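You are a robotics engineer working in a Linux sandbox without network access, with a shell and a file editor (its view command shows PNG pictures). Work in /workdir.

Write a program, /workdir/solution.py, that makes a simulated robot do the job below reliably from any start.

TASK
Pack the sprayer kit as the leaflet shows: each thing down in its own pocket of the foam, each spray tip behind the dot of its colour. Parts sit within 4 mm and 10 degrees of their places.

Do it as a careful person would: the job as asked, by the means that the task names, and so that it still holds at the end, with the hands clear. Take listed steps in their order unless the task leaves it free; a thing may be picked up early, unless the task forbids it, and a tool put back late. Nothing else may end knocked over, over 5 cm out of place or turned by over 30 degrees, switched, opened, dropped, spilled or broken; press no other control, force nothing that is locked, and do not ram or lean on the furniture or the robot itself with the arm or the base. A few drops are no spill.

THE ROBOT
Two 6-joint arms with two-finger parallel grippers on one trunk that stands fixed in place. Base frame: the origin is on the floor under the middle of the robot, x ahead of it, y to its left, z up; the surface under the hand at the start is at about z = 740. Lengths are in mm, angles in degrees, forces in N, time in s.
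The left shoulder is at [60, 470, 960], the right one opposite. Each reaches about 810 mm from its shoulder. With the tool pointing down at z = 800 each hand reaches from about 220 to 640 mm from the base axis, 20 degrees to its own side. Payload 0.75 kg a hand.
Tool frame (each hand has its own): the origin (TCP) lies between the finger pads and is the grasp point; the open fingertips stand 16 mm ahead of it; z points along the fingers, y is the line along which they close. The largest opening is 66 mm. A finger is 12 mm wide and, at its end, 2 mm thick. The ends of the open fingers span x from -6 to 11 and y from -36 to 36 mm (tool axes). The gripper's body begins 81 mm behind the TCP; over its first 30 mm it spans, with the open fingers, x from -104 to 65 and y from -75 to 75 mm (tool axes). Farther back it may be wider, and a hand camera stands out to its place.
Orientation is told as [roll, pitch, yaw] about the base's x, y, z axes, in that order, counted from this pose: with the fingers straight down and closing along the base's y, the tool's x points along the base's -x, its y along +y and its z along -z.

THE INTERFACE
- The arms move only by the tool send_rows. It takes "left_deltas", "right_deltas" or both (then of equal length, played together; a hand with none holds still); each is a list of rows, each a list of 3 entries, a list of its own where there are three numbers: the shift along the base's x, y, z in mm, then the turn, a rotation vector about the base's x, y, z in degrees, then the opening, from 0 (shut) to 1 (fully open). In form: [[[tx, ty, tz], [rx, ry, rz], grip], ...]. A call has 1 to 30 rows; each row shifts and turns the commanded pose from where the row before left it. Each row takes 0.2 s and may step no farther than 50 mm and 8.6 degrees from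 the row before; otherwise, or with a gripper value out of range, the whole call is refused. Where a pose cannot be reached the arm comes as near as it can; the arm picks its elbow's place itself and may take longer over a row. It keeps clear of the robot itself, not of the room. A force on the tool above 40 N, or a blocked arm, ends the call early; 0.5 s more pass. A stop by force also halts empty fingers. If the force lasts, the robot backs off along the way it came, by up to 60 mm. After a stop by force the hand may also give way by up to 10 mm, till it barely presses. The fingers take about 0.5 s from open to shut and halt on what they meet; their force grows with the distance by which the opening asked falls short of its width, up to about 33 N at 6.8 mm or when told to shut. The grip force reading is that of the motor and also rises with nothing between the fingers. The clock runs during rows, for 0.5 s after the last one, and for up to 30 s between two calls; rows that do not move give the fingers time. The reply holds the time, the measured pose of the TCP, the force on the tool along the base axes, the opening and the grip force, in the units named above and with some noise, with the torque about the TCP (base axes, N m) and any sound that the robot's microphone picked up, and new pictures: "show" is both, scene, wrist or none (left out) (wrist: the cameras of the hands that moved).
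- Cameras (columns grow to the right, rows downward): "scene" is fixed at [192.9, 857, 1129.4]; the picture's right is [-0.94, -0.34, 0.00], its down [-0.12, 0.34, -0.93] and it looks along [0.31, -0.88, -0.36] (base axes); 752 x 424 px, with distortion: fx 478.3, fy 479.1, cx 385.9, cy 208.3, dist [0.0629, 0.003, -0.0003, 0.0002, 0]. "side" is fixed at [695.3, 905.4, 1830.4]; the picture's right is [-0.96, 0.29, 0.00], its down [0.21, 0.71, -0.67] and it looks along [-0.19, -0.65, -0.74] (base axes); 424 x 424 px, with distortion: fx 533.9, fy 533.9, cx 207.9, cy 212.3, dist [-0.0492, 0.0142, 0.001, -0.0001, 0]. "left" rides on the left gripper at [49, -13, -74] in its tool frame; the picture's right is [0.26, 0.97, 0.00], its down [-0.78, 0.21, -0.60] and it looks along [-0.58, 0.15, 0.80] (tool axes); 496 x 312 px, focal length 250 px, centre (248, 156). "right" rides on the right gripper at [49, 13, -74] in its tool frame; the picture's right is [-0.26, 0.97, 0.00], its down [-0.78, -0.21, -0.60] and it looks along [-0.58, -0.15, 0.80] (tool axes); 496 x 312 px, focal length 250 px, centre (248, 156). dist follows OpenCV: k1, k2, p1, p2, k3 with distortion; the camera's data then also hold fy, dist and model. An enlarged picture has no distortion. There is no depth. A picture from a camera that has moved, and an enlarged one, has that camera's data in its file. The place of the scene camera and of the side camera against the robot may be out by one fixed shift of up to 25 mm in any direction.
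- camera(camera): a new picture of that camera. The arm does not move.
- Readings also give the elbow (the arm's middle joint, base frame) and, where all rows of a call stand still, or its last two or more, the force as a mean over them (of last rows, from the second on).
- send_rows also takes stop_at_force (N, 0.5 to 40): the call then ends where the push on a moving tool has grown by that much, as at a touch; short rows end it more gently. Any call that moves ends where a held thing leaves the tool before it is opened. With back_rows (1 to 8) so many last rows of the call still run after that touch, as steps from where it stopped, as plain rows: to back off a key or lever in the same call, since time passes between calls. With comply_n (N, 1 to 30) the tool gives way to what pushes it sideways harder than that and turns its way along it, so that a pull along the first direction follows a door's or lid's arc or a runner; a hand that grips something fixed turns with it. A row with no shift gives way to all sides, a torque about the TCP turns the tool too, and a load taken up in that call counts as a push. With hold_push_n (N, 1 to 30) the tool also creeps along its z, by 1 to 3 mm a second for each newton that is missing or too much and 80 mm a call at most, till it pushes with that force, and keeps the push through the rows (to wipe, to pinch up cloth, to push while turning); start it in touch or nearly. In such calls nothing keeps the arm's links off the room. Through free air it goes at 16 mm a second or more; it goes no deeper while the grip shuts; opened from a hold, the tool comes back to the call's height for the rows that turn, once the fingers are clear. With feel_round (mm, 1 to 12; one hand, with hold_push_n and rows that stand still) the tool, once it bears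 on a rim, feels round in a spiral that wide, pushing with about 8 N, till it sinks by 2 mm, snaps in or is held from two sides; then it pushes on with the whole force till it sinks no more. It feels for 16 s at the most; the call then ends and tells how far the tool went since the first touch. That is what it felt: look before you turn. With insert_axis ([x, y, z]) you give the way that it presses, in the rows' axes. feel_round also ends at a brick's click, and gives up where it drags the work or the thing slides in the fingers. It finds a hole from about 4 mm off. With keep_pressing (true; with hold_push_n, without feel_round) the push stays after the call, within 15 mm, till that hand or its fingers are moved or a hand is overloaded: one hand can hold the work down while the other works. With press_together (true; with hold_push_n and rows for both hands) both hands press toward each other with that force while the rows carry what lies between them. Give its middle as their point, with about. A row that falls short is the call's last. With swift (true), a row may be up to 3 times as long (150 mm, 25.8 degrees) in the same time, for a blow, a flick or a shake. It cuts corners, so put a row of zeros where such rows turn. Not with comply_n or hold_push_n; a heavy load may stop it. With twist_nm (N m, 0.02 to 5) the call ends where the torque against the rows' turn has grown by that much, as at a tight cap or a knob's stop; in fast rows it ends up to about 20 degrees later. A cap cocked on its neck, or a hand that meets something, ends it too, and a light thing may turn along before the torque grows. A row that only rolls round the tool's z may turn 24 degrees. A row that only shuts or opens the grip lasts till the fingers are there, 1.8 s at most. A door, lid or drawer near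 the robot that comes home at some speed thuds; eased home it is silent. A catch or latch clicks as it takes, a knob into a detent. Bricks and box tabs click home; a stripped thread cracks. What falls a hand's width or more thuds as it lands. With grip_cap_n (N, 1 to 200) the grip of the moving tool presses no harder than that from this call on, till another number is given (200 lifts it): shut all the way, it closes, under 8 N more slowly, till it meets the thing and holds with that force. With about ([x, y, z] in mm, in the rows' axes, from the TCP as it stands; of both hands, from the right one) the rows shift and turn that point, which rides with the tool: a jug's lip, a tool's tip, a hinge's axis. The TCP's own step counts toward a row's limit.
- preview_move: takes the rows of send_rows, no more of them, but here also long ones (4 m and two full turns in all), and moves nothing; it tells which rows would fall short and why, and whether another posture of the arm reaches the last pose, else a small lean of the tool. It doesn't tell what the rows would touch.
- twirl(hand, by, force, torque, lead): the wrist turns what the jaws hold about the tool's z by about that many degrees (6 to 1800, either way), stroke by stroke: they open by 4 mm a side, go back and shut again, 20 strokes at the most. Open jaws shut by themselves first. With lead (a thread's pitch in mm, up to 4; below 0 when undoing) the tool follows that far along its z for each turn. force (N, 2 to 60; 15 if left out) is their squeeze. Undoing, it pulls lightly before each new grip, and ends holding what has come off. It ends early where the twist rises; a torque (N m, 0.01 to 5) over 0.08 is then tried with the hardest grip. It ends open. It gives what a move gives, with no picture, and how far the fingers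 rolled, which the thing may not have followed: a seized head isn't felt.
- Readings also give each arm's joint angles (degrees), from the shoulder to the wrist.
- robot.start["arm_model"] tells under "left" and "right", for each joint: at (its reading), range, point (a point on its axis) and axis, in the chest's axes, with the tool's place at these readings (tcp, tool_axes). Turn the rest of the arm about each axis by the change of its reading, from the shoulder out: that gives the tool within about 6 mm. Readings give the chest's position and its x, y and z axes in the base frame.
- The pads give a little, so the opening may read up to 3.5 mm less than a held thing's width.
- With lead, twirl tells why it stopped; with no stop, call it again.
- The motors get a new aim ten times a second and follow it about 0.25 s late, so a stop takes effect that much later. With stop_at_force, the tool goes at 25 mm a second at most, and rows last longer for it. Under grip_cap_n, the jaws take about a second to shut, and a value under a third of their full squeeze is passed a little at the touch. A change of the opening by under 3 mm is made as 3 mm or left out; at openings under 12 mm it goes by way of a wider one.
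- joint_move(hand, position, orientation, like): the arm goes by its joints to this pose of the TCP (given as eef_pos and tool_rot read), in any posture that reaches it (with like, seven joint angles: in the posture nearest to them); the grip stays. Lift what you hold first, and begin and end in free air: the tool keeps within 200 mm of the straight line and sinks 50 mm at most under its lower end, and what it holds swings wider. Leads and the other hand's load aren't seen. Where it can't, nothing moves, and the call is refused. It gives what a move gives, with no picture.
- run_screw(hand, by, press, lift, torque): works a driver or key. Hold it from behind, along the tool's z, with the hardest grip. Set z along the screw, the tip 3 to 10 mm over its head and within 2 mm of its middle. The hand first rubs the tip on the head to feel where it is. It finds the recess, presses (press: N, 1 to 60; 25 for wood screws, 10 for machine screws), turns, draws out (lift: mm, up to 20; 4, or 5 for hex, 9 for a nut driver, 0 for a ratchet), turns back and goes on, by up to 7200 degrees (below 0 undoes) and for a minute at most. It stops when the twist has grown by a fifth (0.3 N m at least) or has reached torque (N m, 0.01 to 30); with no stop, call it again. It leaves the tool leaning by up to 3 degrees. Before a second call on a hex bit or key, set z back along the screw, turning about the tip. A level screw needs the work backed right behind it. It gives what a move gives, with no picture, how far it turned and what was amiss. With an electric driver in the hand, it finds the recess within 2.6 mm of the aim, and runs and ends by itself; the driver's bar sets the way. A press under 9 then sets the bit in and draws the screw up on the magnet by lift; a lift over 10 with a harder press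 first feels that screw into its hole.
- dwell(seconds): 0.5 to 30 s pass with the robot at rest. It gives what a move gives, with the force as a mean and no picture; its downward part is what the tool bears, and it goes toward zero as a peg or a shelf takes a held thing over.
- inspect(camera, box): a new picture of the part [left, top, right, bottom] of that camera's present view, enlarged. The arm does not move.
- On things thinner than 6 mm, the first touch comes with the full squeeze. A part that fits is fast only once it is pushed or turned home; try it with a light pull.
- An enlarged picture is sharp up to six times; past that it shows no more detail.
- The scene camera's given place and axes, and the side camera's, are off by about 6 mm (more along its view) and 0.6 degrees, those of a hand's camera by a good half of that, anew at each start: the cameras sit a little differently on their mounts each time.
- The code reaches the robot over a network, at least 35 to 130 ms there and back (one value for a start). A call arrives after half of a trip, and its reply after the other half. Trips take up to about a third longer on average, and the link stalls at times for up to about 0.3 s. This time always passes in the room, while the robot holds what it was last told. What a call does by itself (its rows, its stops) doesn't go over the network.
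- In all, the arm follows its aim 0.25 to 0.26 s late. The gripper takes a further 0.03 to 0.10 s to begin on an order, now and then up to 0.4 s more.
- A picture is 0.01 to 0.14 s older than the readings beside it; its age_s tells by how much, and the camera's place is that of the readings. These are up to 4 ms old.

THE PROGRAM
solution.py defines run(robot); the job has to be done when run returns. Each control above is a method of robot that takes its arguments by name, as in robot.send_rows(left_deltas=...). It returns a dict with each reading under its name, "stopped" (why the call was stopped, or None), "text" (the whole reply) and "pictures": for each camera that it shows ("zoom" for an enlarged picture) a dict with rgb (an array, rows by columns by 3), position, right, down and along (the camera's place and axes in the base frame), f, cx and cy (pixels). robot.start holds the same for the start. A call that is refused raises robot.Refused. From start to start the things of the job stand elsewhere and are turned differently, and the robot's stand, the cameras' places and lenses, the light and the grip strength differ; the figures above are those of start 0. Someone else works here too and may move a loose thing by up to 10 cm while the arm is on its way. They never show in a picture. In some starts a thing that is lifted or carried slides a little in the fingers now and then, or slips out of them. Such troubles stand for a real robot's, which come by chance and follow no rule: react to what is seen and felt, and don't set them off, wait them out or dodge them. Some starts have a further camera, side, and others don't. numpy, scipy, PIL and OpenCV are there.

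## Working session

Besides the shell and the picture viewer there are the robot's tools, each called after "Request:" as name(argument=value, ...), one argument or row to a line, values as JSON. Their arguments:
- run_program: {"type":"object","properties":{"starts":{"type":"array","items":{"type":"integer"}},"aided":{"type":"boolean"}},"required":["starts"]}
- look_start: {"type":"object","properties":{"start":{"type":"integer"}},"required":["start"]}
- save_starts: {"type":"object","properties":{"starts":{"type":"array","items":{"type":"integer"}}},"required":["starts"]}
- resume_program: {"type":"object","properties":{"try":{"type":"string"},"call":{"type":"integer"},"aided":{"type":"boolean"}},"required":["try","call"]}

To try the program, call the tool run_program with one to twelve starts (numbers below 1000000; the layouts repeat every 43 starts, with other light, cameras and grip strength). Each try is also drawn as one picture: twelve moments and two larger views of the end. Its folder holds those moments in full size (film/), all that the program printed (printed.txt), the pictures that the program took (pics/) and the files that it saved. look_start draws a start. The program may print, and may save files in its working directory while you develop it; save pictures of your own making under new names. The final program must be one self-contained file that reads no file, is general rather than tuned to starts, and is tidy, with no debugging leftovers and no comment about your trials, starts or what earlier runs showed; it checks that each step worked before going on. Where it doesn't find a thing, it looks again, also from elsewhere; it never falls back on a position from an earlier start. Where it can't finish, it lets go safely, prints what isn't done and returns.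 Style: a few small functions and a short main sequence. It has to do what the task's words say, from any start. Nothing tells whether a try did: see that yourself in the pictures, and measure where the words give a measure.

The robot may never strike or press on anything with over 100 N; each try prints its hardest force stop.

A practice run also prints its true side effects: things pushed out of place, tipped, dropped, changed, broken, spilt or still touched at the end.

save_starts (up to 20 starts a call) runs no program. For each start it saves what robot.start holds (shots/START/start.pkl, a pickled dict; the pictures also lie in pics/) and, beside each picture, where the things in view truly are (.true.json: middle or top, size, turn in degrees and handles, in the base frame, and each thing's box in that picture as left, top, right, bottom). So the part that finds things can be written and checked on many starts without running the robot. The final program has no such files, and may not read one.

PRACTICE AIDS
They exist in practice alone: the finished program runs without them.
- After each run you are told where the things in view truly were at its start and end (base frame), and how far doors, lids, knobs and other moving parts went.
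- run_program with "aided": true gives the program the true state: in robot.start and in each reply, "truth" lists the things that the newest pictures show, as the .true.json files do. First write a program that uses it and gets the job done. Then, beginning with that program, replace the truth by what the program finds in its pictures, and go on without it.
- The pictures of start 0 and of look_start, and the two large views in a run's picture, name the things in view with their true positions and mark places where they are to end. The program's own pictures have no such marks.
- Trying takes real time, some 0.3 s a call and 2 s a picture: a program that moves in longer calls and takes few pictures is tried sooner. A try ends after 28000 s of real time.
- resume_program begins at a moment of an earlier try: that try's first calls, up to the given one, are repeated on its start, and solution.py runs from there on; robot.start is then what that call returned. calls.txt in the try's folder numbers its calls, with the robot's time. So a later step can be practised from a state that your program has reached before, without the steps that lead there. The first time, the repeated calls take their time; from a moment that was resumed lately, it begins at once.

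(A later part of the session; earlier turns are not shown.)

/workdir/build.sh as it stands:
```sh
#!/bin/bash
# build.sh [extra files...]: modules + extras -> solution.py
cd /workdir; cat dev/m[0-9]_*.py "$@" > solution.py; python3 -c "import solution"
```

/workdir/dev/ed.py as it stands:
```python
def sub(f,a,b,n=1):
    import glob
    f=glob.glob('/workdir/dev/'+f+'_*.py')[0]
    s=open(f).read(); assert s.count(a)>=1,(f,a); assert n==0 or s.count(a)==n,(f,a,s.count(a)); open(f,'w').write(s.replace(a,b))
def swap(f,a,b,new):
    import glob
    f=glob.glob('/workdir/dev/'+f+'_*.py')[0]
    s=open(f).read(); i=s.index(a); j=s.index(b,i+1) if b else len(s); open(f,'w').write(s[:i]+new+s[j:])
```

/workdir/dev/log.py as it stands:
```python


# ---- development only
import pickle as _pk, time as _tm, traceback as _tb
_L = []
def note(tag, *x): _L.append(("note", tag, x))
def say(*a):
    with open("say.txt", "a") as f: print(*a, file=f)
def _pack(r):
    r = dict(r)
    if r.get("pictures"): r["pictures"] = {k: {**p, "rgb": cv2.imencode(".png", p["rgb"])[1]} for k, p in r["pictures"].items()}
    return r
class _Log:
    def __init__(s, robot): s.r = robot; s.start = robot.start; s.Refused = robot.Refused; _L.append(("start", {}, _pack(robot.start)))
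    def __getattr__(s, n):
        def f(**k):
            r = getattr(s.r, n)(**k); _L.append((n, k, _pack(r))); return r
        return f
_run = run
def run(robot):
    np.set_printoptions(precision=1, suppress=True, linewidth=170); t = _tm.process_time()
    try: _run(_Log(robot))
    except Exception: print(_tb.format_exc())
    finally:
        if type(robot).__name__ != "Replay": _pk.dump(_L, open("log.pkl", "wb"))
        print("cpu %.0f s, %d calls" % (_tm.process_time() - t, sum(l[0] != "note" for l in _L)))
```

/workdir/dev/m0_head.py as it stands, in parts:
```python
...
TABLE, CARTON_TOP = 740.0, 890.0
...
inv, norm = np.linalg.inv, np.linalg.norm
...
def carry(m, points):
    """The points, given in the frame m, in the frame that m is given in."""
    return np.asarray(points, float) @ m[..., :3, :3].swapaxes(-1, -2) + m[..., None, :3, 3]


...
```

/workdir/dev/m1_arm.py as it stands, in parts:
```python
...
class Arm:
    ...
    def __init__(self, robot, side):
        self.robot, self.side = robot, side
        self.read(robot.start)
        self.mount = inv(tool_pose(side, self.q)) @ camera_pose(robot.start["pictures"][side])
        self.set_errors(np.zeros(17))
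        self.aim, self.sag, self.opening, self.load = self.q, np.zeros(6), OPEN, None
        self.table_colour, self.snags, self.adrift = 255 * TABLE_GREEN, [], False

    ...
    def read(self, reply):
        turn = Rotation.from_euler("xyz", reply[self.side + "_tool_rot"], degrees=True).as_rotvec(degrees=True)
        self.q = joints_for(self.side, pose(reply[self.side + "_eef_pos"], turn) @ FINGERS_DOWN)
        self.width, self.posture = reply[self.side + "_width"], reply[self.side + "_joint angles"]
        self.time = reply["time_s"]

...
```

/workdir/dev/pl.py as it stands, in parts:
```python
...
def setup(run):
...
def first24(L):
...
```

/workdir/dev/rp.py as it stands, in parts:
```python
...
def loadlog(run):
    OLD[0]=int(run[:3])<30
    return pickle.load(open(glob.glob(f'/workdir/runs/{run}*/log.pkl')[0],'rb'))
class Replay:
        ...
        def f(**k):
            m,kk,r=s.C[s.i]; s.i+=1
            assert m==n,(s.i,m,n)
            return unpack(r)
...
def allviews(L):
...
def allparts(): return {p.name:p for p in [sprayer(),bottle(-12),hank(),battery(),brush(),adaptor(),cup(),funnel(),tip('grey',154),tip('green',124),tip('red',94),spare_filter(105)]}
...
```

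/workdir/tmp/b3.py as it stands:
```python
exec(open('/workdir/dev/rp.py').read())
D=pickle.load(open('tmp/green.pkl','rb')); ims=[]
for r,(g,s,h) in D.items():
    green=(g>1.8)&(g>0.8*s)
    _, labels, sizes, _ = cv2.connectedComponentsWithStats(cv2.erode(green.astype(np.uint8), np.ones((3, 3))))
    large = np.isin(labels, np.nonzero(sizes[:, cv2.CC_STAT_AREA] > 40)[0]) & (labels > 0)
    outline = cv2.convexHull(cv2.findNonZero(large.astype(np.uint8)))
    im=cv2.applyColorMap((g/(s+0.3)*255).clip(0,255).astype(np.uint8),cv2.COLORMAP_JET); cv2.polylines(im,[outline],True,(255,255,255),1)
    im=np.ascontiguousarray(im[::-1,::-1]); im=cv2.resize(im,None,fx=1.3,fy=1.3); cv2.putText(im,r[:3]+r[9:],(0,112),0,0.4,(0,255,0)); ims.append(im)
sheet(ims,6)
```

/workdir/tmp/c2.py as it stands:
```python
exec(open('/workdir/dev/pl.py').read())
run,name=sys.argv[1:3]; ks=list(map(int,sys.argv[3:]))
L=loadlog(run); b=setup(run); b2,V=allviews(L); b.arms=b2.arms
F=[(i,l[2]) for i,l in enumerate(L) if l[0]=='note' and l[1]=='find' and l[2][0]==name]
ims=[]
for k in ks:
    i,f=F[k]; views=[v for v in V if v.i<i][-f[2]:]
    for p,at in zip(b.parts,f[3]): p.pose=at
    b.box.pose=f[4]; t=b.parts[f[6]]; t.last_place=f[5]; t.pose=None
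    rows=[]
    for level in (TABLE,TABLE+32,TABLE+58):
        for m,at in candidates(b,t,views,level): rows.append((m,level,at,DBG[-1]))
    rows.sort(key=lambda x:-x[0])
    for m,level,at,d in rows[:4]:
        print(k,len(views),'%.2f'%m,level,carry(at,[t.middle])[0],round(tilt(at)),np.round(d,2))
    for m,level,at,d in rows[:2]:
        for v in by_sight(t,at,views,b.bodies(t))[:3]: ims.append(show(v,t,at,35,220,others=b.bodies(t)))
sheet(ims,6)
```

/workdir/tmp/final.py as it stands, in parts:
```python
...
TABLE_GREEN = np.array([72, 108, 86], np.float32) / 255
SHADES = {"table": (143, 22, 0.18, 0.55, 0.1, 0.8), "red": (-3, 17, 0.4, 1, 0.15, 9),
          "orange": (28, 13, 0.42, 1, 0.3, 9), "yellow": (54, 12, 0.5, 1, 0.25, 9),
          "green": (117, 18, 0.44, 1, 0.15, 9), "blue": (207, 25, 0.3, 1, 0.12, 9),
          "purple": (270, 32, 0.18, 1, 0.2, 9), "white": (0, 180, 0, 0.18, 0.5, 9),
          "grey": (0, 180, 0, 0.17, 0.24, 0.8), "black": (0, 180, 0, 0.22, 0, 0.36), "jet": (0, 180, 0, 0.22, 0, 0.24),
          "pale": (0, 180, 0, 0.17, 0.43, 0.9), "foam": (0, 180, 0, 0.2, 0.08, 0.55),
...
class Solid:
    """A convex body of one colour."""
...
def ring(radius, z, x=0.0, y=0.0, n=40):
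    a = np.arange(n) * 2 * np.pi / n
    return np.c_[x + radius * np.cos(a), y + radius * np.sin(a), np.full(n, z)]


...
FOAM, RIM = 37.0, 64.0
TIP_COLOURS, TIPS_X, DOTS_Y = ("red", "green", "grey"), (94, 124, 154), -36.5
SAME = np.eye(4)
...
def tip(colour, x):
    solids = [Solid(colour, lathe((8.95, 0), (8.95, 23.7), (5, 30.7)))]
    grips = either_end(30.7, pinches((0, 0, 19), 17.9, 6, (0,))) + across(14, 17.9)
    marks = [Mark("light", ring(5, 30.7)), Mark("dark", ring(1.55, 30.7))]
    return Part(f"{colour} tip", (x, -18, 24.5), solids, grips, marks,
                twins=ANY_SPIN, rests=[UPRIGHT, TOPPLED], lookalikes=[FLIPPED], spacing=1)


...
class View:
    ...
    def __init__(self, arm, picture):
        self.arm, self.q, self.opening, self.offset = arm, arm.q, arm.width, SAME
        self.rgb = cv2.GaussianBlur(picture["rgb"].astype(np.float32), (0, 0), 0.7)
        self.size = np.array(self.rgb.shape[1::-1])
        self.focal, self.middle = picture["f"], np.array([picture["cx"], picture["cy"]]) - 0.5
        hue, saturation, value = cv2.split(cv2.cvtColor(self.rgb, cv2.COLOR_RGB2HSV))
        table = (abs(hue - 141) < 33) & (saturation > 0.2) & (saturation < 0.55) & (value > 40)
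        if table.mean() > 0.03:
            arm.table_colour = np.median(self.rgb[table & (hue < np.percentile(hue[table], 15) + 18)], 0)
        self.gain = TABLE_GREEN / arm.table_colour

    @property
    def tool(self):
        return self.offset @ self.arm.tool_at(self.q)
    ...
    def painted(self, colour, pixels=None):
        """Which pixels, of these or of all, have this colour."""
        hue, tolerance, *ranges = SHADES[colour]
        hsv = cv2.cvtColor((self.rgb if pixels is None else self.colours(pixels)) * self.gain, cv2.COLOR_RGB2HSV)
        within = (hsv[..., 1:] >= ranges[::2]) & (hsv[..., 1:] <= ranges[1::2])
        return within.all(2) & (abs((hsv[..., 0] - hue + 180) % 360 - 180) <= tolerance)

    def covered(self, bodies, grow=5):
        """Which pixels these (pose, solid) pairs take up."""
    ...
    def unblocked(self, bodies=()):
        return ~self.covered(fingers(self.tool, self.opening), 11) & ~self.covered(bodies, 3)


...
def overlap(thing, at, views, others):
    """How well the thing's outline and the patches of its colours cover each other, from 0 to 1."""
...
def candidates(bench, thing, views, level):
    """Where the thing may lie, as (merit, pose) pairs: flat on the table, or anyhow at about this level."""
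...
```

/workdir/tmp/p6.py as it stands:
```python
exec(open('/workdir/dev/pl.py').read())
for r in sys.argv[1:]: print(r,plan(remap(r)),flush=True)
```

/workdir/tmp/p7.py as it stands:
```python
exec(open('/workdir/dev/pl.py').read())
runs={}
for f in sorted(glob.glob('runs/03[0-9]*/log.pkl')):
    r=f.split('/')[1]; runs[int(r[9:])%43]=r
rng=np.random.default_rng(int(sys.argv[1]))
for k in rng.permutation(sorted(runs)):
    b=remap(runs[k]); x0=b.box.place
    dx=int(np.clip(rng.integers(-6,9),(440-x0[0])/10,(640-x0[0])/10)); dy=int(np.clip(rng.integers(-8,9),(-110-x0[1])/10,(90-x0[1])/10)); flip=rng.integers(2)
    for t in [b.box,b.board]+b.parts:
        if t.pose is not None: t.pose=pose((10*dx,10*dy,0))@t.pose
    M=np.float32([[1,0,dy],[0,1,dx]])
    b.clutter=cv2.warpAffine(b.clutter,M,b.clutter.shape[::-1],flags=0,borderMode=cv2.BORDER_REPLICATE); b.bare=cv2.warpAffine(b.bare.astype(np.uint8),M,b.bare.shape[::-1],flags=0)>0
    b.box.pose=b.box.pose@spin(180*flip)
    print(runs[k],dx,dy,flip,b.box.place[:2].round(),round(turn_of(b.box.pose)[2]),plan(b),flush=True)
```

View /workdir/tmp/m.png

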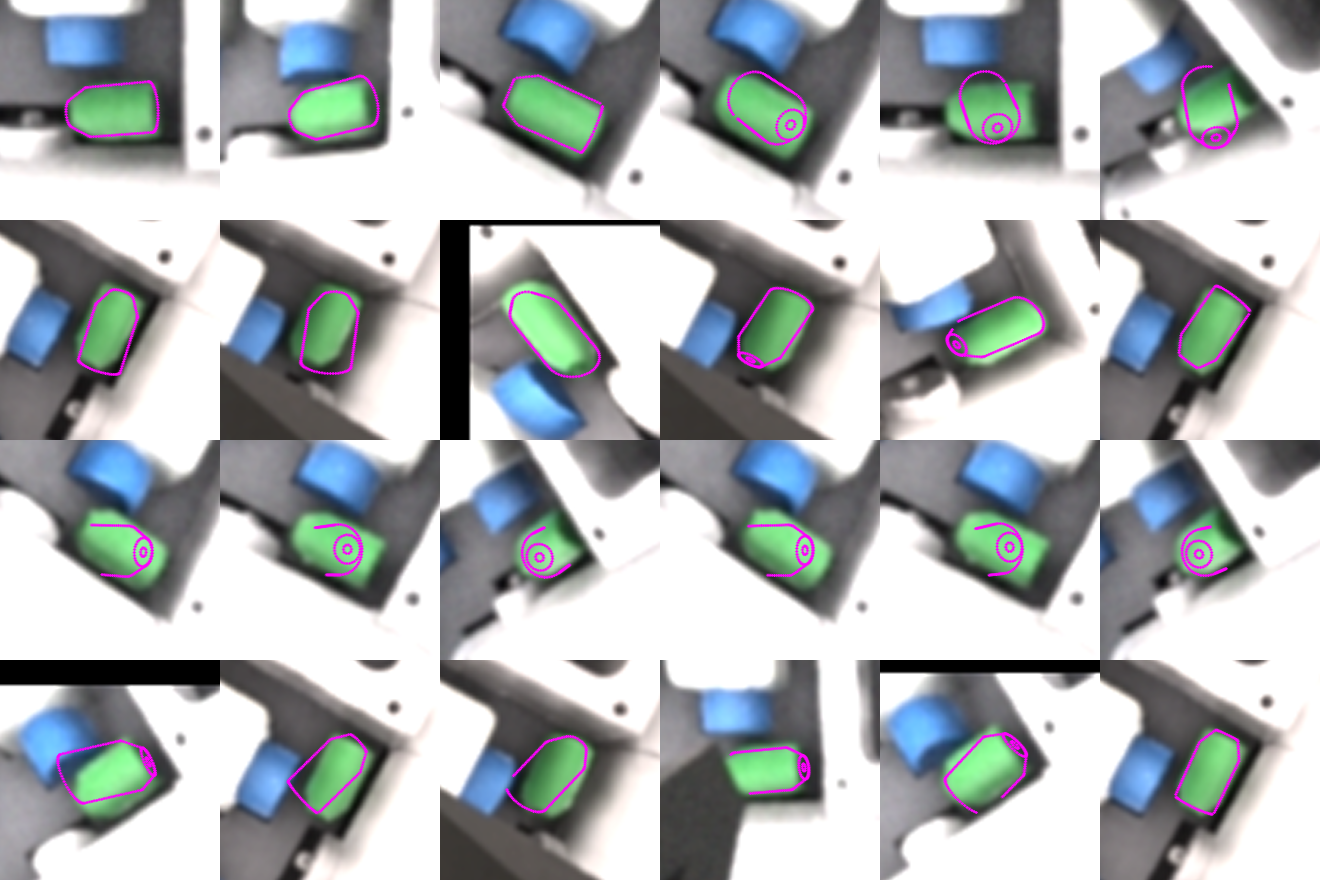

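```bash
cd /workdir && cat > tmp/c3.py <<'E'
exec(open('/workdir/dev/pl.py').read())
for run in sys.argv[1:]:
    L=loadlog(run); b,V=allviews(L); t=tip('green',124)
    def hsv(c): return cv2.cvtColor(np.float32(c)[None,None],cv2.COLOR_RGB2HSV)[0,0]
    H=np.array([hsv(TABLE_GREEN/v.gain) for v in V]); s=np.array([v.arm.side=='left' for v in V])
    print(run,'table hue L',np.percentile(H[s,0],[0,2,50,98,100]).round(),'R',np.percentile(H[~s,0],[0,2,50,98,100]).round())
    out=[]
    for i,l in enumerate(L):
        if l[0]=='note' and l[1] in('check','close','held') and l[2][0]=='green tip':
            v=[v for v in V if v.i<i][-1]; m=v.covered([(l[2][2],t.solids[0])],1)&v.unblocked(); m=cv2.erode(m.astype(np.uint8),np.ones((5,5)))>0
            if m.sum()>30:
                h=cv2.cvtColor(v.rgb*v.gain,cv2.COLOR_RGB2HSV)[m]; out.append('%s %.0f/%.2f/%.2f(%.2f)'%(l[1][:2],*np.median(h,0),v.painted('green')[m].mean()))
    print('   ',' '.join(out[:9]))
E
python3 tmp/c3.py 039_start273 039_start274 039_start231 038_start225 038_start226 038_start229 037_start223 037_start215
```

```text
039_start273 table hue L [123. 134. 139. 141. 142.] R [133. 142. 145. 146. 147.]
    cl 128/0.55/0.39(1.00) cl 127/0.54/0.40(1.00) he 126/0.51/0.37(0.72) he 127/0.45/0.27(0.56) ch 215/0.57/0.47(0.00) ch 126/0.44/0.52(0.51) ch 128/0.46/0.49(0.70) ch 127/0.47/0.49(0.71) cl 127/0.47/0.50(0.84)
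039_start274 table hue L [159. 159. 160. 162. 163.] R [132. 154. 156. 159. 159.]
    cl 127/0.46/0.53(0.52) cl 129/0.52/0.54(0.58) he 126/0.37/0.46(0.39) he 126/0.36/0.59(0.33) he 127/0.36/0.64(0.34) he 127/0.34/0.61(0.38) ch 127/0.49/0.38(0.73) ch 125/0.44/0.39(0.51)
039_start231 table hue L [142. 142. 143. 143. 144.] R [121. 134. 138. 140. 173.]
    cl 126/0.48/0.57(0.56) cl 127/0.51/0.57(0.56) he 122/0.36/0.53(0.37) he 121/0.32/0.45(0.29) he 122/0.33/0.44(0.26) he 150/0.22/0.48(0.01) ch 127/0.50/0.44(0.75) ch 123/0.47/0.31(0.70)
038_start225 table hue L [160. 160. 161. 164. 165.] R [143. 149. 151. 154. 154.]
    cl 127/0.47/0.58(0.52) cl 127/0.49/0.59(0.56) he 123/0.32/0.48(0.39) he 130/0.31/0.61(0.22) he 129/0.32/0.62(0.29) he 130/0.31/0.60(0.29) ch 131/0.51/0.32(0.45) ch 128/0.50/0.37(0.72)
038_start226 table hue L [157. 157. 158. 160. 161.] R [130. 154. 156. 157. 159.]
    cl 127/0.53/0.52(0.60) cl 127/0.51/0.59(0.66) he 126/0.43/0.53(0.48) he 122/0.33/0.52(0.28) he 122/0.33/0.64(0.35) he 123/0.33/0.65(0.38) ch 128/0.51/0.45(0.63) ch 126/0.48/0.44(0.63)
038_start229 table hue L [153. 153. 155. 157. 157.] R [144. 158. 159. 162. 163.]
    cl 127/0.48/0.57(0.57) cl 127/0.50/0.57(0.57) he 124/0.34/0.52(0.37) he 139/0.33/0.68(0.09) he 135/0.36/0.69(0.32) he 136/0.34/0.77(0.31) ch 129/0.50/0.42(0.64) ch 128/0.49/0.36(0.64)
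037_start223 table hue L [157. 158. 159. 160. 162.] R [158. 158. 160. 161. 161.]
    cl 128/0.57/0.53(0.91) cl 143/0.34/0.46(0.00) ch 130/0.57/0.23(0.79) cl 129/0.56/0.54(0.82) cl 129/0.58/0.51(0.87) he 125/0.45/0.44(0.60) he 122/0.34/0.53(0.22) he 121/0.32/0.50(0.14) he 121/0.32/0.45(0.25)
037_start215 table hue L [146. 146. 147. 148. 148.] R [127. 142. 145. 147. 148.]
    cl 125/0.48/0.50(0.58) cl 125/0.48/0.53(0.57) he 120/0.33/0.37(0.29) he 123/0.33/0.56(0.31) he 126/0.33/0.65(0.31) he 133/0.29/0.61(0.28) ch 129/0.51/0.29(0.51) ch 128/0.47/0.30(0.49)
```

```bash
cd /workdir && python3 - <<'E'
exec(open('dev/ed.py').read())
sub('m4','''        if table.mean() > 0.03:
            arm.table_colour = np.median(self.rgb[table & (hue < np.percentile(hue[table], 15) + 18)], 0)
''','''        if table.mean() > 0.03:
            arm.table_hues.append(np.percentile(hue[table], 35))
            table &= abs(hue - np.median(arm.table_hues)) < 9
        if table.mean() > 0.03:
            arm.table_colour = np.median(self.rgb[table], 0)
''')
sub('m1','''        self.table_colour, self.snags, self.adrift = 255 * TABLE_GREEN, [], False''','''        self.table_colour, self.table_hues, self.snags, self.adrift = 255 * TABLE_GREEN, [], [], False''')
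sub('m2','"green": (117, 18, 0.44, 1, 0.15, 9)','"green": (122, 12, 0.35, 1, 0.15, 9)')
E
cat > tmp/c4.py <<'E'
exec(open('/workdir/dev/pl.py').read())
for run in sys.argv[1:]:
    L=loadlog(run); b=setup(run); b2,V=first24(L); b.arms=b2.arms; t=b.parts[10]; true=t.place; o=run[9:]
    for sh in ((117,18,0.44,1,0.15,9),(122,12,0.35,1,0.15,9)):
        SHADES['green']=sh; t.pose=None
        C=[(m,norm(carry(at,[t.middle])[0]-true)) for m,at in candidates(b,t,V,TABLE)]
        o+=' | %.2f %.2f'%(max([m for m,d in C if d<8]+[0]),max([m for m,d in C if d>=8]+[0]))
    print(o,end='    ',flush=True)
E
python3 tmp/c3.py 039_start273 039_start231 038_start229;  OMP_NUM_THREADS=1 python3 tmp/c4.py $(ls runs | grep "^03[689]") ; python3 tmp/c2.py 039_start273 'green tip' 1 5; python3 tmp/b2.py; python3 tmp/b3.py
```

```text
039_start273 table hue L [135. 137. 140. 141. 142.] R [142. 143. 145. 146. 147.]
    cl 128/0.55/0.39(1.00) cl 127/0.54/0.40(1.00) he 126/0.51/0.36(0.87) he 126/0.45/0.26(0.78) ch 211/0.57/0.40(0.00) ch 125/0.44/0.52(0.90) ch 127/0.47/0.47(0.99) ch 127/0.47/0.49(0.91) cl 127/0.47/0.54(0.92)
039_start231 table hue L [142. 142. 143. 143. 144.] R [133. 136. 138. 140. 140.]
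    cl 126/0.48/0.57(0.96) cl 127/0.51/0.57(0.93) he 122/0.36/0.53(0.47) he 121/0.32/0.45(0.34) he 123/0.33/0.43(0.33) he 122/0.32/0.38(0.40) ch 127/0.51/0.44(0.87) ch 123/0.47/0.31(0.77)
038_start229 table hue L [153. 153. 155. 157. 157.] R [158. 158. 160. 162. 162.]
    cl 127/0.48/0.57(0.91) cl 127/0.50/0.57(0.87) he 124/0.34/0.52(0.42) he 123/0.32/0.51(0.39) he 124/0.33/0.52(0.40) he 124/0.31/0.57(0.40) ch 128/0.50/0.41(0.74) ch 128/0.49/0.35(0.77)
20 | 0.60 0.23 | 0.66 0.24    21 | 0.60 0.16 | 0.61 0.13    22 | 0.63 0.13 | 0.72 0.15    23 | 0.59 0.06 | 0.69 0.14    24 | 0.66 0.20 | 0.75 0.24    25 | 0.52 0.15 | 0.59 0.15    216 | 0.49 0.12 | 0.61 0.05    224 | 0.67 0.32 | 0.71 0.31    225 | 0.52 0.12 | 0.62 0.09    226 | 0.44 0.11 | 0.52 0.12    227 | 0.27 0.06 | 0.32 0.06    228 | 0.55 0.18 | 0.64 0.21    229 | 0.43 0.17 | 0.57 0.23    230 | 0.42 0.12 | 0.55 0.16    231 | 0.57 0.19 | 0.66 0.23    232 | 0.59 0.14 | 0.62 0.10    233 | 0.43 0.13 | 0.59 0.22    234 | 0.50 0.12 | 0.55 0.14    230 | 0.44 0.12 | 0.54 0.15    231 | 0.60 0.16 | 0.65 0.18    273 | 0.41 0.11 | 0.50 0.17    274 | 0.48 0.17 | 0.66 0.21    1 4 0.42 772.0 [437.23  24.83 787.24] 89 [  0.86 354.     0.68   1.  ]
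1 4 0.37 772.0 [433.7   18.37 787.83] 90 [  0.88 330.     0.55   1.  ]
1 4 0.35 772.0 [433.95  21.15 787.33] 74 [  0.84 325.     0.57   1.  ]
1 4 0.25 772.0 [434.78  22.5  787.16] 35 [  0.62 301.     0.63   1.  ]
5 4 0.35 772.0 [434.15  18.17 788.69] 92 [  0.9  308.     0.52   1.  ]
5 4 0.35 772.0 [434.45  18.48 786.73] 77 [  0.89 337.     0.52   1.  ]
5 4 0.35 772.0 [434.46  17.11 786.81] 91 [  0.87 322.     0.53   1.  ]
5 4 0.34 772.0 [433.88  17.57 788.52] 88 [  0.87 325.     0.54   1.  ]
50
```

View /workdir/tmp/m.png

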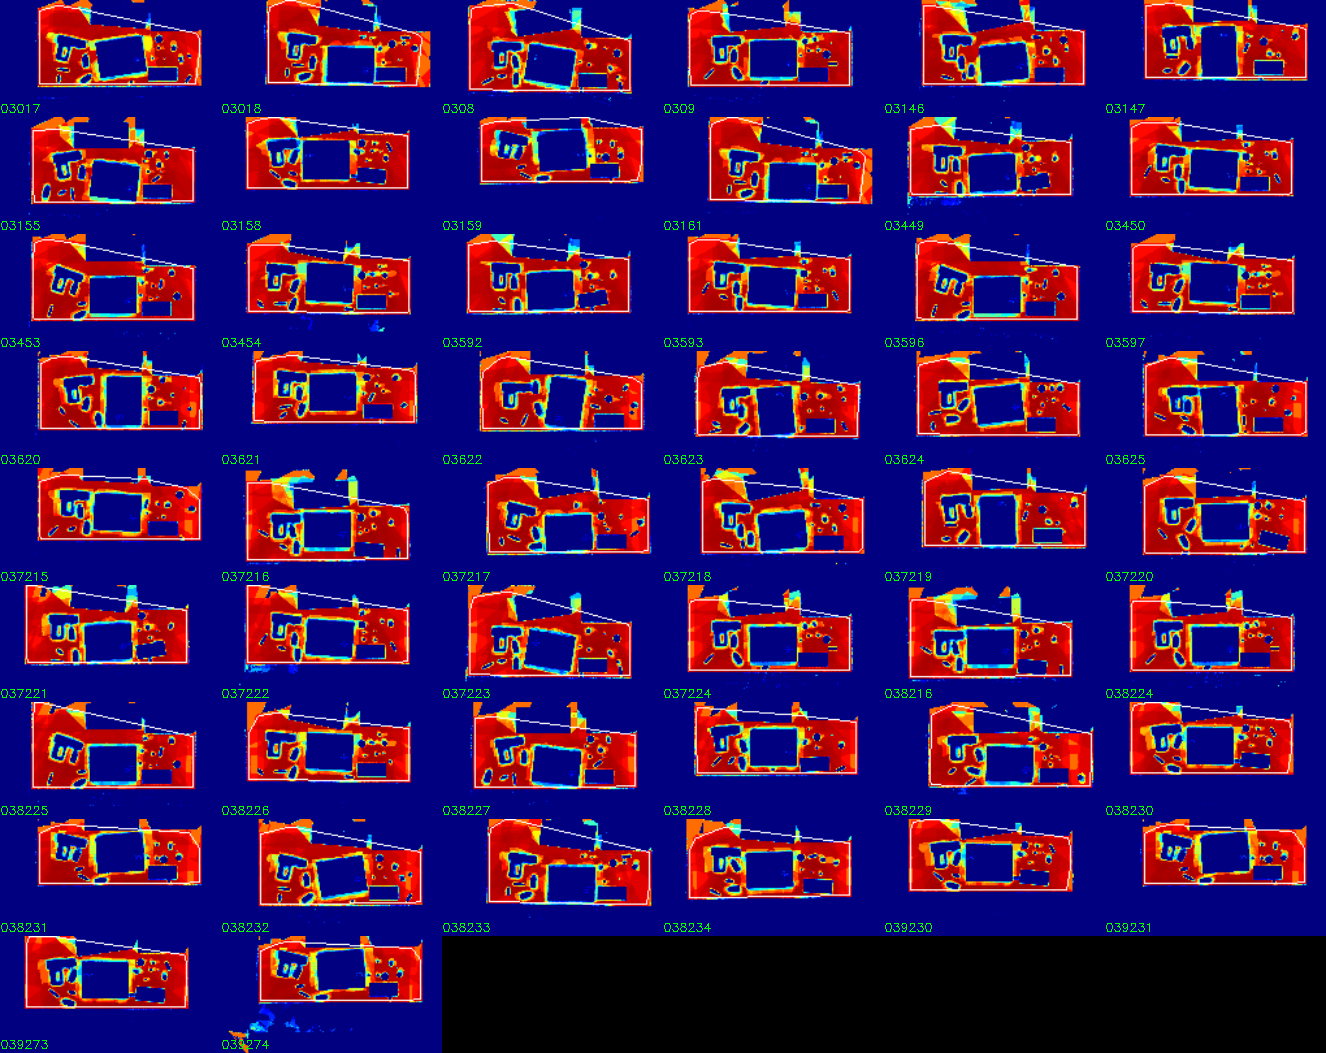

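```bash
cd /workdir && cat > tmp/c5.py <<'E'
exec(open('/workdir/dev/pl.py').read())
import collections
P=allparts(); cov=collections.defaultdict(list); o=''
for run in sys.argv[1:]:
    L=loadlog(run); b,V=allviews(L); views=V[24:40]
    def share(colour, x):
        dot = [(b.box.pose, Solid(None, np.vstack([ring(3, z, x, DOTS_Y) for z in (FOAM, FOAM + 0.1)])))]
        return sum((view.painted(colour) & view.covered(dot, 1) & view.unblocked()).sum() for view in views)
    S={(c,x):share(c,x) for c in TIP_COLOURS for x in TIPS_X}
    T=sorted([(sum(map(S.get,zip(order,TIPS_X))),order) for order in itertools.permutations(TIP_COLOURS)])[::-1]
    o+=' %s:%s %.2f'%(run[9:],''.join(c[2] for c in T[0][1]),T[1][0]/T[0][0])
    for i,l in enumerate(L):
        if l[0]=='note' and l[1]=='check':
            t=P[l[2][0]]; vs=[v for v in V if v.i<i][-len(l[2][3]):]
            for v,off in zip(vs,l[2][3]): v.offset=off
            cov[t.name].append(overlap(t,l[2][2],vs,()))
            for v in vs: v.offset=SAME
print(o)
for k,v in cov.items(): print(k,np.percentile(v,[5,25,50,90]))
E
export OMP_NUM_THREADS=1 OPENBLAS_NUM_THREADS=1; (python3 tmp/c5.py $(ls runs | grep "^03[68]") > tmp/o1.txt 2>&1 &  python3 tmp/p6.py 038_start230 038_start231 036_start21 037_start215 038_start226 > tmp/o2.txt 2>&1; wait); cat tmp/o1.txt tmp/o2.txt
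```

```text
038_start230 spray:DRAG[-35.  20.] l2/2 @0,3 l14/37  hank:DRAG[-40.   0.] l6/25  batte:DRAG[-40.  69.] r1/15 @0,0 l18/23  cpu 55
038_start231 spray:LANE[-40.  69.](inf)ASIDE bottle 7/48 DRAG[-40.  69.] l50/33  bottl:DRAG[ 35. -20.] l3/10 @0,0 r3/30  adapt:r33/25  cpu 79
036_start21  cpu 11
037_start215  cpu 14
038_start226  cpu 10
```

```bash
cd /workdir && cat tmp/o1.txt; pgrep -af c5.py; (ulimit -v; timeout 500 python3 tmp/c5.py 036_start20 038_start226 038_start229 038_start225 036_start23 036_start24 038_start233 038_start234 039_start274 038_start227 2>&1 | tail -20)
```

```text
unlimited
 20:dee 0.35 226:dee 0.35 229:dee 0.35 225:dee 0.37 23:dee 0.51 24:dee 0.41 233:dee 0.42 234:dee 0.34 274:dee 0.41 227:dee 0.37
sprayer [0.61 0.63 0.66 0.75]
bottle [0.54 0.59 0.62 0.75]
cable hank [0.52 0.58 0.6  0.66]
battery [0.55 0.8  0.83 0.87]
brush [0.65 0.66 0.72 0.78]
adaptor [0.33 0.35 0.36 0.43]
cup [0.73 0.75 0.78 0.84]
funnel [0.68 0.72 0.75 0.81]
grey tip [0.22 0.23 0.25 0.3 ]
green tip [0.5  0.54 0.59 0.63]
red tip [0.64 0.67 0.68 0.73]
filter [0.36 0.57 0.64 0.71]
```

```bash
cd /workdir && ./final.sh tmp/final.py && ./build.sh dev/log.py && mkdir -p old/v040 && cp dev/m*_*.py old/v040/; OMP_NUM_THREADS=1 OPENBLAS_NUM_THREADS=1 nohup python3 tmp/p7.py 2 > tmp/s2.txt 2>&1 &
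sleep 2
```

```text
once: ['run']
never read: set()
1738 lines; blank runs: [] sections [3, 3, 3, 3, 3, 3, 3, 3, 3, 3, 3, 3]
```

Request:
run_program(
  starts=[273,274,316,317,269,279],
)

```text
start 273: the program ran to its end; ended at 2530 s after 1403 calls; force stops 0; side effects: none; picture: runs/040_start273/film.png
truly, at the start (base frame, mm): kit box middle [547.0, 33.0, 772.0], turned 89.0 degrees; cordless sprayer middle [609.0, 362.0, 764.0], turned -84.0 degrees; refill bottle middle [580.0, 279.0, 762.0], turned -115.0 degrees; refill bottle middle [378.0, 315.0, 762.0], turned -16.0 degrees; cleaning brush middle [451.0, 426.0, 748.0], turned 51.0 degrees; spare battery middle [657.0, -450.0, 749.0], turned -152.0 degrees; banded cable hank middle [456.0, 287.0, 749.0], turned 75.0 degrees; small funnel middle [686.0, -241.0, 762.0], turned 59.0 degrees; dosing cup middle [572.0, -426.0, 761.0], turned -165.0 degrees; charging adaptor middle [613.0, -207.0, 761.0], turned 138.0 degrees; spray tip middle [628.0, -321.0, 755.0], turned -105.0 degrees; spray tip middle [624.0, -381.0, 755.0], turned -119.0 degrees; spray tip middle [554.0, -281.0, 755.0], turned -138.0 degrees; spare filter middle [437.0, -178.0, 749.0], turned -6.0 degrees; spare filter middle [680.0, -337.0, 756.0], turned -174.0 degrees; kitting board middle [440.0, -315.0, 746.0], turned -96.0 degrees
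truly, at the end (base frame, mm): kit box middle [544.0, 35.0, 772.0], turned 88.0 degrees; cordless sprayer middle [520.0, -16.0, 777.0], turned 88.0 degrees; refill bottle middle [571.0, 23.0, 777.0], turned 88.0 degrees; refill bottle middle [573.0, 84.0, 777.0], turned 88.0 degrees; cleaning brush middle [642.0, -78.0, 778.0], turned 88.0 degrees; spare battery middle [646.0, 24.0, 777.0], turned 88.0 degrees; banded cable hank middle [649.0, 117.0, 778.0], turned 88.0 degrees; small funnel middle [460.0, 163.0, 780.0], turned -76.0 degrees; dosing cup middle [518.0, 138.0, 778.0], turned 23.0 degrees; charging adaptor middle [521.0, 184.0, 778.0], turned 88.0 degrees; spray tip middle [565.0, 128.0, 780.0], turned -123.0 degrees; spray tip middle [567.0, 159.0, 780.0], turned 87.0 degrees; spray tip middle [569.0, 189.0, 780.0], turned -92.0 degrees; spare filter middle [611.0, 178.0, 780.0], turned 102.0 degrees; spare filter middle [610.0, 139.0, 780.0], turned 91.0 degrees; kitting board middle [440.0, -315.0, 746.0], turned -96.0 degrees
the left arm was stopped: stopped in row 6 (left hand): the held thing left the tool; the commanded pose is now the measured one
Done: each part was seen to lie in its pocket.
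cpu 307 s, 1404 calls

start 274: the program ran to its end; ended at 2011 s after 1117 calls; force stops 0; side effects: none; picture: runs/040_start274/film.png
truly, at the start (base frame, mm): kit box middle [619.0, -82.0, 772.0], turned -87.0 degrees; cordless sprayer middle [661.0, 301.0, 764.0], turned -103.0 degrees; refill bottle middle [616.0, 245.0, 762.0], turned -117.0 degrees; refill bottle middle [418.0, 65.0, 762.0], turned -169.0 degrees; cleaning brush middle [443.0, 195.0, 748.0], turned -117.0 degrees; spare battery middle [507.0, -368.0, 757.0], turned 101.0 degrees; banded cable hank middle [510.0, 232.0, 749.0], turned 99.0 degrees; small funnel middle [576.0, -421.0, 762.0], turned -86.0 degrees; dosing cup middle [588.0, -531.0, 761.0], turned -135.0 degrees; charging adaptor middle [672.0, -469.0, 761.0], turned 93.0 degrees; spray tip middle [587.0, -366.0, 755.0], turned -1.0 degrees; spray tip middle [641.0, -517.0, 755.0], turned -88.0 degrees; spray tip middle [589.0, -299.0, 755.0], turned 62.0 degrees; spare filter middle [691.0, -366.0, 756.0], turned 40.0 degrees; spare filter middle [411.0, -457.0, 756.0], turned -8.0 degrees; kitting board middle [478.0, -410.0, 746.0], turned -90.0 degrees
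truly, at the end (base frame, mm): kit box middle [616.0, -77.0, 772.0], turned -86.0 degrees; cordless sprayer middle [634.0, -24.0, 777.0], turned -86.0 degrees; refill bottle middle [592.0, -128.0, 777.0], turned -87.0 degrees; refill bottle middle [588.0, -66.0, 777.0], turned -86.0 degrees; cleaning brush middle [507.0, 27.0, 778.0], turned -86.0 degrees; spare battery middle [512.0, -75.0, 777.0], turned -86.0 degrees; banded cable hank middle [520.0, -168.0, 778.0], turned -86.0 degrees; small funnel middle [712.0, -195.0, 780.0], turned -157.0 degrees; dosing cup middle [653.0, -176.0, 778.0], turned -166.0 degrees; charging adaptor middle [654.0, -223.0, 778.0], turned 96.0 degrees; spray tip middle [604.0, -172.0, 780.0], turned 102.0 degrees; spray tip middle [606.0, -202.0, 780.0], turned -126.0 degrees; spray tip middle [608.0, -232.0, 780.0], turned -18.0 degrees; spare filter middle [563.0, -226.0, 780.0], turned -1.0 degrees; spare filter middle [560.0, -186.0, 780.0], turned 52.0 degrees; kitting board middle [478.0, -410.0, 746.0], turned -90.0 degrees
the filter does not go into its pocket
Done: each part was seen to lie in its pocket.
cpu 241 s, 1118 calls

start 316: the program ran to its end; ended at 2515 s after 1436 calls; force stops 0; side effects: none; picture: runs/040_start316/film.png
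truly, at the start (base frame, mm): kit box middle [547.0, 33.0, 772.0], turned 89.0 degrees; cordless sprayer middle [609.0, 362.0, 764.0], turned -84.0 degrees; refill bottle middle [580.0, 279.0, 762.0], turned -115.0 degrees; refill bottle middle [378.0, 315.0, 762.0], turned -16.0 degrees; cleaning brush middle [451.0, 426.0, 748.0], turned 51.0 degrees; spare battery middle [657.0, -450.0, 749.0], turned -152.0 degrees; banded cable hank middle [456.0, 287.0, 749.0], turned 75.0 degrees; small funnel middle [686.0, -241.0, 762.0], turned 59.0 degrees; dosing cup middle [572.0, -425.0, 761.0], turned -164.0 degrees; charging adaptor middle [613.0, -207.0, 761.0], turned 138.0 degrees; spray tip middle [628.0, -321.0, 755.0], turned -105.0 degrees; spray tip middle [624.0, -380.0, 755.0], turned -119.0 degrees; spray tip middle [554.0, -281.0, 755.0], turned -137.0 degrees; spare filter middle [437.0, -178.0, 749.0], turned -6.0 degrees; spare filter middle [680.0, -336.0, 756.0], turned -174.0 degrees; kitting board middle [440.0, -315.0, 746.0], turned -96.0 degrees
truly, at the end (base frame, mm): kit box middle [547.0, 34.0, 772.0], turned 88.0 degrees; cordless sprayer middle [524.0, -17.0, 777.0], turned 88.0 degrees; refill bottle middle [574.0, 22.0, 777.0], turned 88.0 degrees; refill bottle middle [576.0, 84.0, 777.0], turned 89.0 degrees; cleaning brush middle [646.0, -78.0, 778.0], turned 88.0 degrees; spare battery middle [649.0, 24.0, 777.0], turned 88.0 degrees; banded cable hank middle [651.0, 117.0, 778.0], turned 88.0 degrees; small funnel middle [463.0, 160.0, 780.0], turned 136.0 degrees; dosing cup middle [520.0, 136.0, 778.0], turned 47.0 degrees; charging adaptor middle [522.0, 182.0, 778.0], turned 88.0 degrees; spray tip middle [568.0, 127.0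, 780.0], turned 88.0 degrees; spray tip middle [568.0, 158.0, 780.0], turned 178.0 degrees; spray tip middle [570.0, 188.0, 780.0], turned 153.0 degrees; spare filter middle [613.0, 178.0, 780.0], turned 151.0 degrees; spare filter middle [612.0, 138.0, 780.0], turned 166.0 degrees; kitting board middle [440.0, -315.0, 746.0], turned -96.0 degrees
the adaptor does not go into its pocket
Done: each part was seen to lie in its pocket.
cpu 246 s, 1437 calls

start 317: the program ran to its end; ended at 1857 s after 1018 calls; force stops 0; side effects: none; picture: runs/040_start317/film.png
truly, at the start (base frame, mm): kit box middle [619.0, -82.0, 772.0], turned -87.0 degrees; cordless sprayer middle [661.0, 301.0, 764.0], turned -103.0 degrees; refill bottle middle [616.0, 246.0, 762.0], turned -117.0 degrees; refill bottle middle [418.0, 65.0, 762.0], turned -169.0 degrees; cleaning brush middle [443.0, 195.0, 748.0], turned -117.0 degrees; spare battery middle [507.0, -368.0, 757.0], turned 101.0 degrees; banded cable hank middle [510.0, 232.0, 749.0], turned 99.0 degrees; small funnel middle [576.0, -421.0, 762.0], turned -86.0 degrees; dosing cup middle [588.0, -531.0, 761.0], turned -135.0 degrees; charging adaptor middle [672.0, -469.0, 761.0], turned 93.0 degrees; spray tip middle [587.0, -366.0, 755.0], turned -1.0 degrees; spray tip middle [641.0, -517.0, 755.0], turned -88.0 degrees; spray tip middle [589.0, -299.0, 755.0], turned 62.0 degrees; spare filter middle [691.0, -366.0, 756.0], turned 40.0 degrees; spare filter middle [411.0, -457.0, 756.0], turned -8.0 degrees; kitting board middle [478.0, -410.0, 746.0], turned -90.0 degrees
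truly, at the end (base frame, mm): kit box middle [617.0, -88.0, 772.0], turned -87.0 degrees; cordless sprayer middle [636.0, -36.0, 777.0], turned -87.0 degrees; refill bottle middle [592.0, -139.0, 777.0], turned -87.0 degrees; refill bottle middle [589.0, -77.0, 777.0], turned -87.0 degrees; cleaning brush middle [509.0, 17.0, 778.0], turned -87.0 degrees; spare battery middle [514.0, -84.0, 777.0], turned -87.0 degrees; banded cable hank middle [519.0, -178.0, 778.0], turned -87.0 degrees; small funnel middle [712.0, -208.0, 780.0], turned -121.0 degrees; dosing cup middle [652.0, -188.0, 778.0], turned -79.0 degrees; charging adaptor middle [653.0, -234.0, 778.0], turned 93.0 degrees; spray tip middle [603.0, -183.0, 780.0], turned 113.0 degrees; spray tip middle [605.0, -213.0, 780.0], turned -20.0 degrees; spray tip middle [606.0, -243.0, 780.0], turned -50.0 degrees; spare filter middle [561.0, -236.0, 780.0], turned 95.0 degrees; spare filter middle [559.0, -196.0, 780.0], turned 50.0 degrees; kitting board middle [478.0, -410.0, 746.0], turned -90.0 degrees
the cable hank is not where it was
Done: each part was seen to lie in its pocket.
cpu 267 s, 1019 calls

start 269: the program ran to its end; ended at 1546 s after 860 calls; force stops 0; side effects: none; picture: runs/040_start269/film.png
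truly, at the start (base frame, mm): kit box middle [511.0, 13.0, 772.0], turned -92.0 degrees; cordless sprayer middle [558.0, 389.0, 764.0], turned -94.0 degrees; refill bottle middle [492.0, 281.0, 762.0], turned -115.0 degrees; refill bottle middle [354.0, 293.0, 762.0], turned -110.0 degrees; cleaning brush middle [358.0, 391.0, 748.0], turned 90.0 degrees; spare battery middle [320.0, -141.0, 749.0], turned 83.0 degrees; banded cable hank middle [355.0, 544.0, 749.0], turned 43.0 degrees; small funnel middle [576.0, -234.0, 762.0], turned 162.0 degrees; dosing cup middle [581.0, -410.0, 761.0], turned 170.0 degrees; charging adaptor middle [586.0, -311.0, 761.0], turned -26.0 degrees; spray tip middle [497.0, -348.0, 755.0], turned -116.0 degrees; spray tip middle [507.0, -399.0, 755.0], turned -62.0 degrees; spray tip middle [486.0, -260.0, 755.0], turned -58.0 degrees; spare filter middle [440.0, -456.0, 756.0], turned -23.0 degrees; spare filter middle [644.0, -373.0, 756.0], turned 155.0 degrees; kitting board middle [378.0, -310.0, 746.0], turned -90.0 degrees
truly, at the end (base frame, mm): kit box middle [511.0, 13.0, 772.0], turned -92.0 degrees; cordless sprayer middle [536.0, 63.0, 777.0], turned -92.0 degrees; refill bottle middle [483.0, 27.0, 777.0], turned -92.0 degrees; refill bottle middle [481.0, -37.0, 777.0], turned -92.0 degrees; cleaning brush middle [412.0, 126.0, 778.0], turned -93.0 degrees; spare battery middle [408.0, 25.0, 777.0], turned -92.0 degrees; banded cable hank middle [405.0, -68.0, 778.0], turned -93.0 degrees; small funnel middle [593.0, -115.0, 780.0], turned -133.0 degrees; dosing cup middle [537.0, -90.0, 778.0], turned -47.0 degrees; charging adaptor middle [533.0, -135.0, 778.0], turned 88.0 degrees; spray tip middle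 [490.0, -79.0, 780.0], turned 11.0 degrees; spray tip middle [489.0, -109.0, 780.0], turned 78.0 degrees; spray tip middle [487.0, -141.0, 780.0], turned -10.0 degrees; spare filter middle [444.0, -89.0, 780.0], turned 122.0 degrees; spare filter middle [444.0, -129.0, 780.0], turned -73.0 degrees; kitting board middle [378.0, -310.0, 746.0], turned -90.0 degrees
Done: each part was seen to lie in its pocket.
cpu 180 s, 861 calls

start 279: the program ran to its end; ended at 1963 s after 1206 calls; force stops 0; side effects: none; picture: runs/040_start279/film.png
truly, at the start (base frame, mm): kit box middle [565.0, -13.0, 772.0], turned -89.0 degrees; cordless sprayer middle [625.0, 310.0, 764.0], turned -95.0 degrees; refill bottle middle [561.0, 244.0, 762.0], turned -99.0 degrees; refill bottle middle [438.0, 229.0, 762.0], turned 76.0 degrees; cleaning brush middle [460.0, 349.0, 748.0], turned -79.0 degrees; spare battery middle [534.0, -309.0, 749.0], turned 154.0 degrees; banded cable hank middle [397.0, 367.0, 749.0], turned -50.0 degrees; small funnel middle [684.0, -274.0, 762.0], turned -150.0 degrees; dosing cup middle [678.0, -491.0, 761.0], turned 30.0 degrees; charging adaptor middle [469.0, -552.0, 761.0], turned 41.0 degrees; spray tip middle [578.0, -403.0, 755.0], turned -95.0 degrees; spray tip middle [696.0, -359.0, 755.0], turned -148.0 degrees; spray tip middle [562.0, -250.0, 755.0], turned 8.0 degrees; spare filter middle [347.0, -384.0, 756.0], turned 60.0 degrees; spare filter middle [622.0, -355.0, 756.0], turned -177.0 degrees; kitting board middle [428.0, -360.0, 746.0], turned -90.0 degrees
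truly, at the end (base frame, mm): kit box middle [554.0, -13.0, 772.0], turned -88.0 degrees; cordless sprayer middle [577.0, 37.0, 777.0], turned -88.0 degrees; refill bottle middle [529.0, -64.0, 777.0], turned -88.0 degrees; refill bottle middle [527.0, -2.0, 777.0], turned -88.0 degrees; cleaning brush middle [447.0, 94.0, 778.0], turned -88.0 degrees; spare battery middle [452.0, -8.0, 777.0], turned -88.0 degrees; banded cable hank middle [455.0, -102.0, 778.0], turned -89.0 degrees; small funnel middle [647.0, -135.0, 780.0], turned 170.0 degrees; dosing cup middle [588.0, -113.0, 778.0], turned 76.0 degrees; charging adaptor middle [589.0, -160.0, 778.0], turned 92.0 degrees; spray tip middle [539.0, -108.0, 780.0], turned -98.0 degrees; spray tip middle [542.0, -138.0, 780.0], turned -81.0 degrees; spray tip middle [543.0, -167.0, 780.0], turned -82.0 degrees; spare filter middle [498.0, -160.0, 780.0], turned -152.0 degrees; spare filter middle [497.0, -120.0, 780.0], turned -58.0 degrees; kitting board middle [428.0, -360.0, 746.0], turned -90.0 degrees
the adaptor does not go into its pocket
the adaptor does not go into its pocket
the funnel does not go into its pocket
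the brush is no longer held so that it can be set in
Done: each part was seen to lie in its pocket.
cpu 193 s, 1207 calls
```

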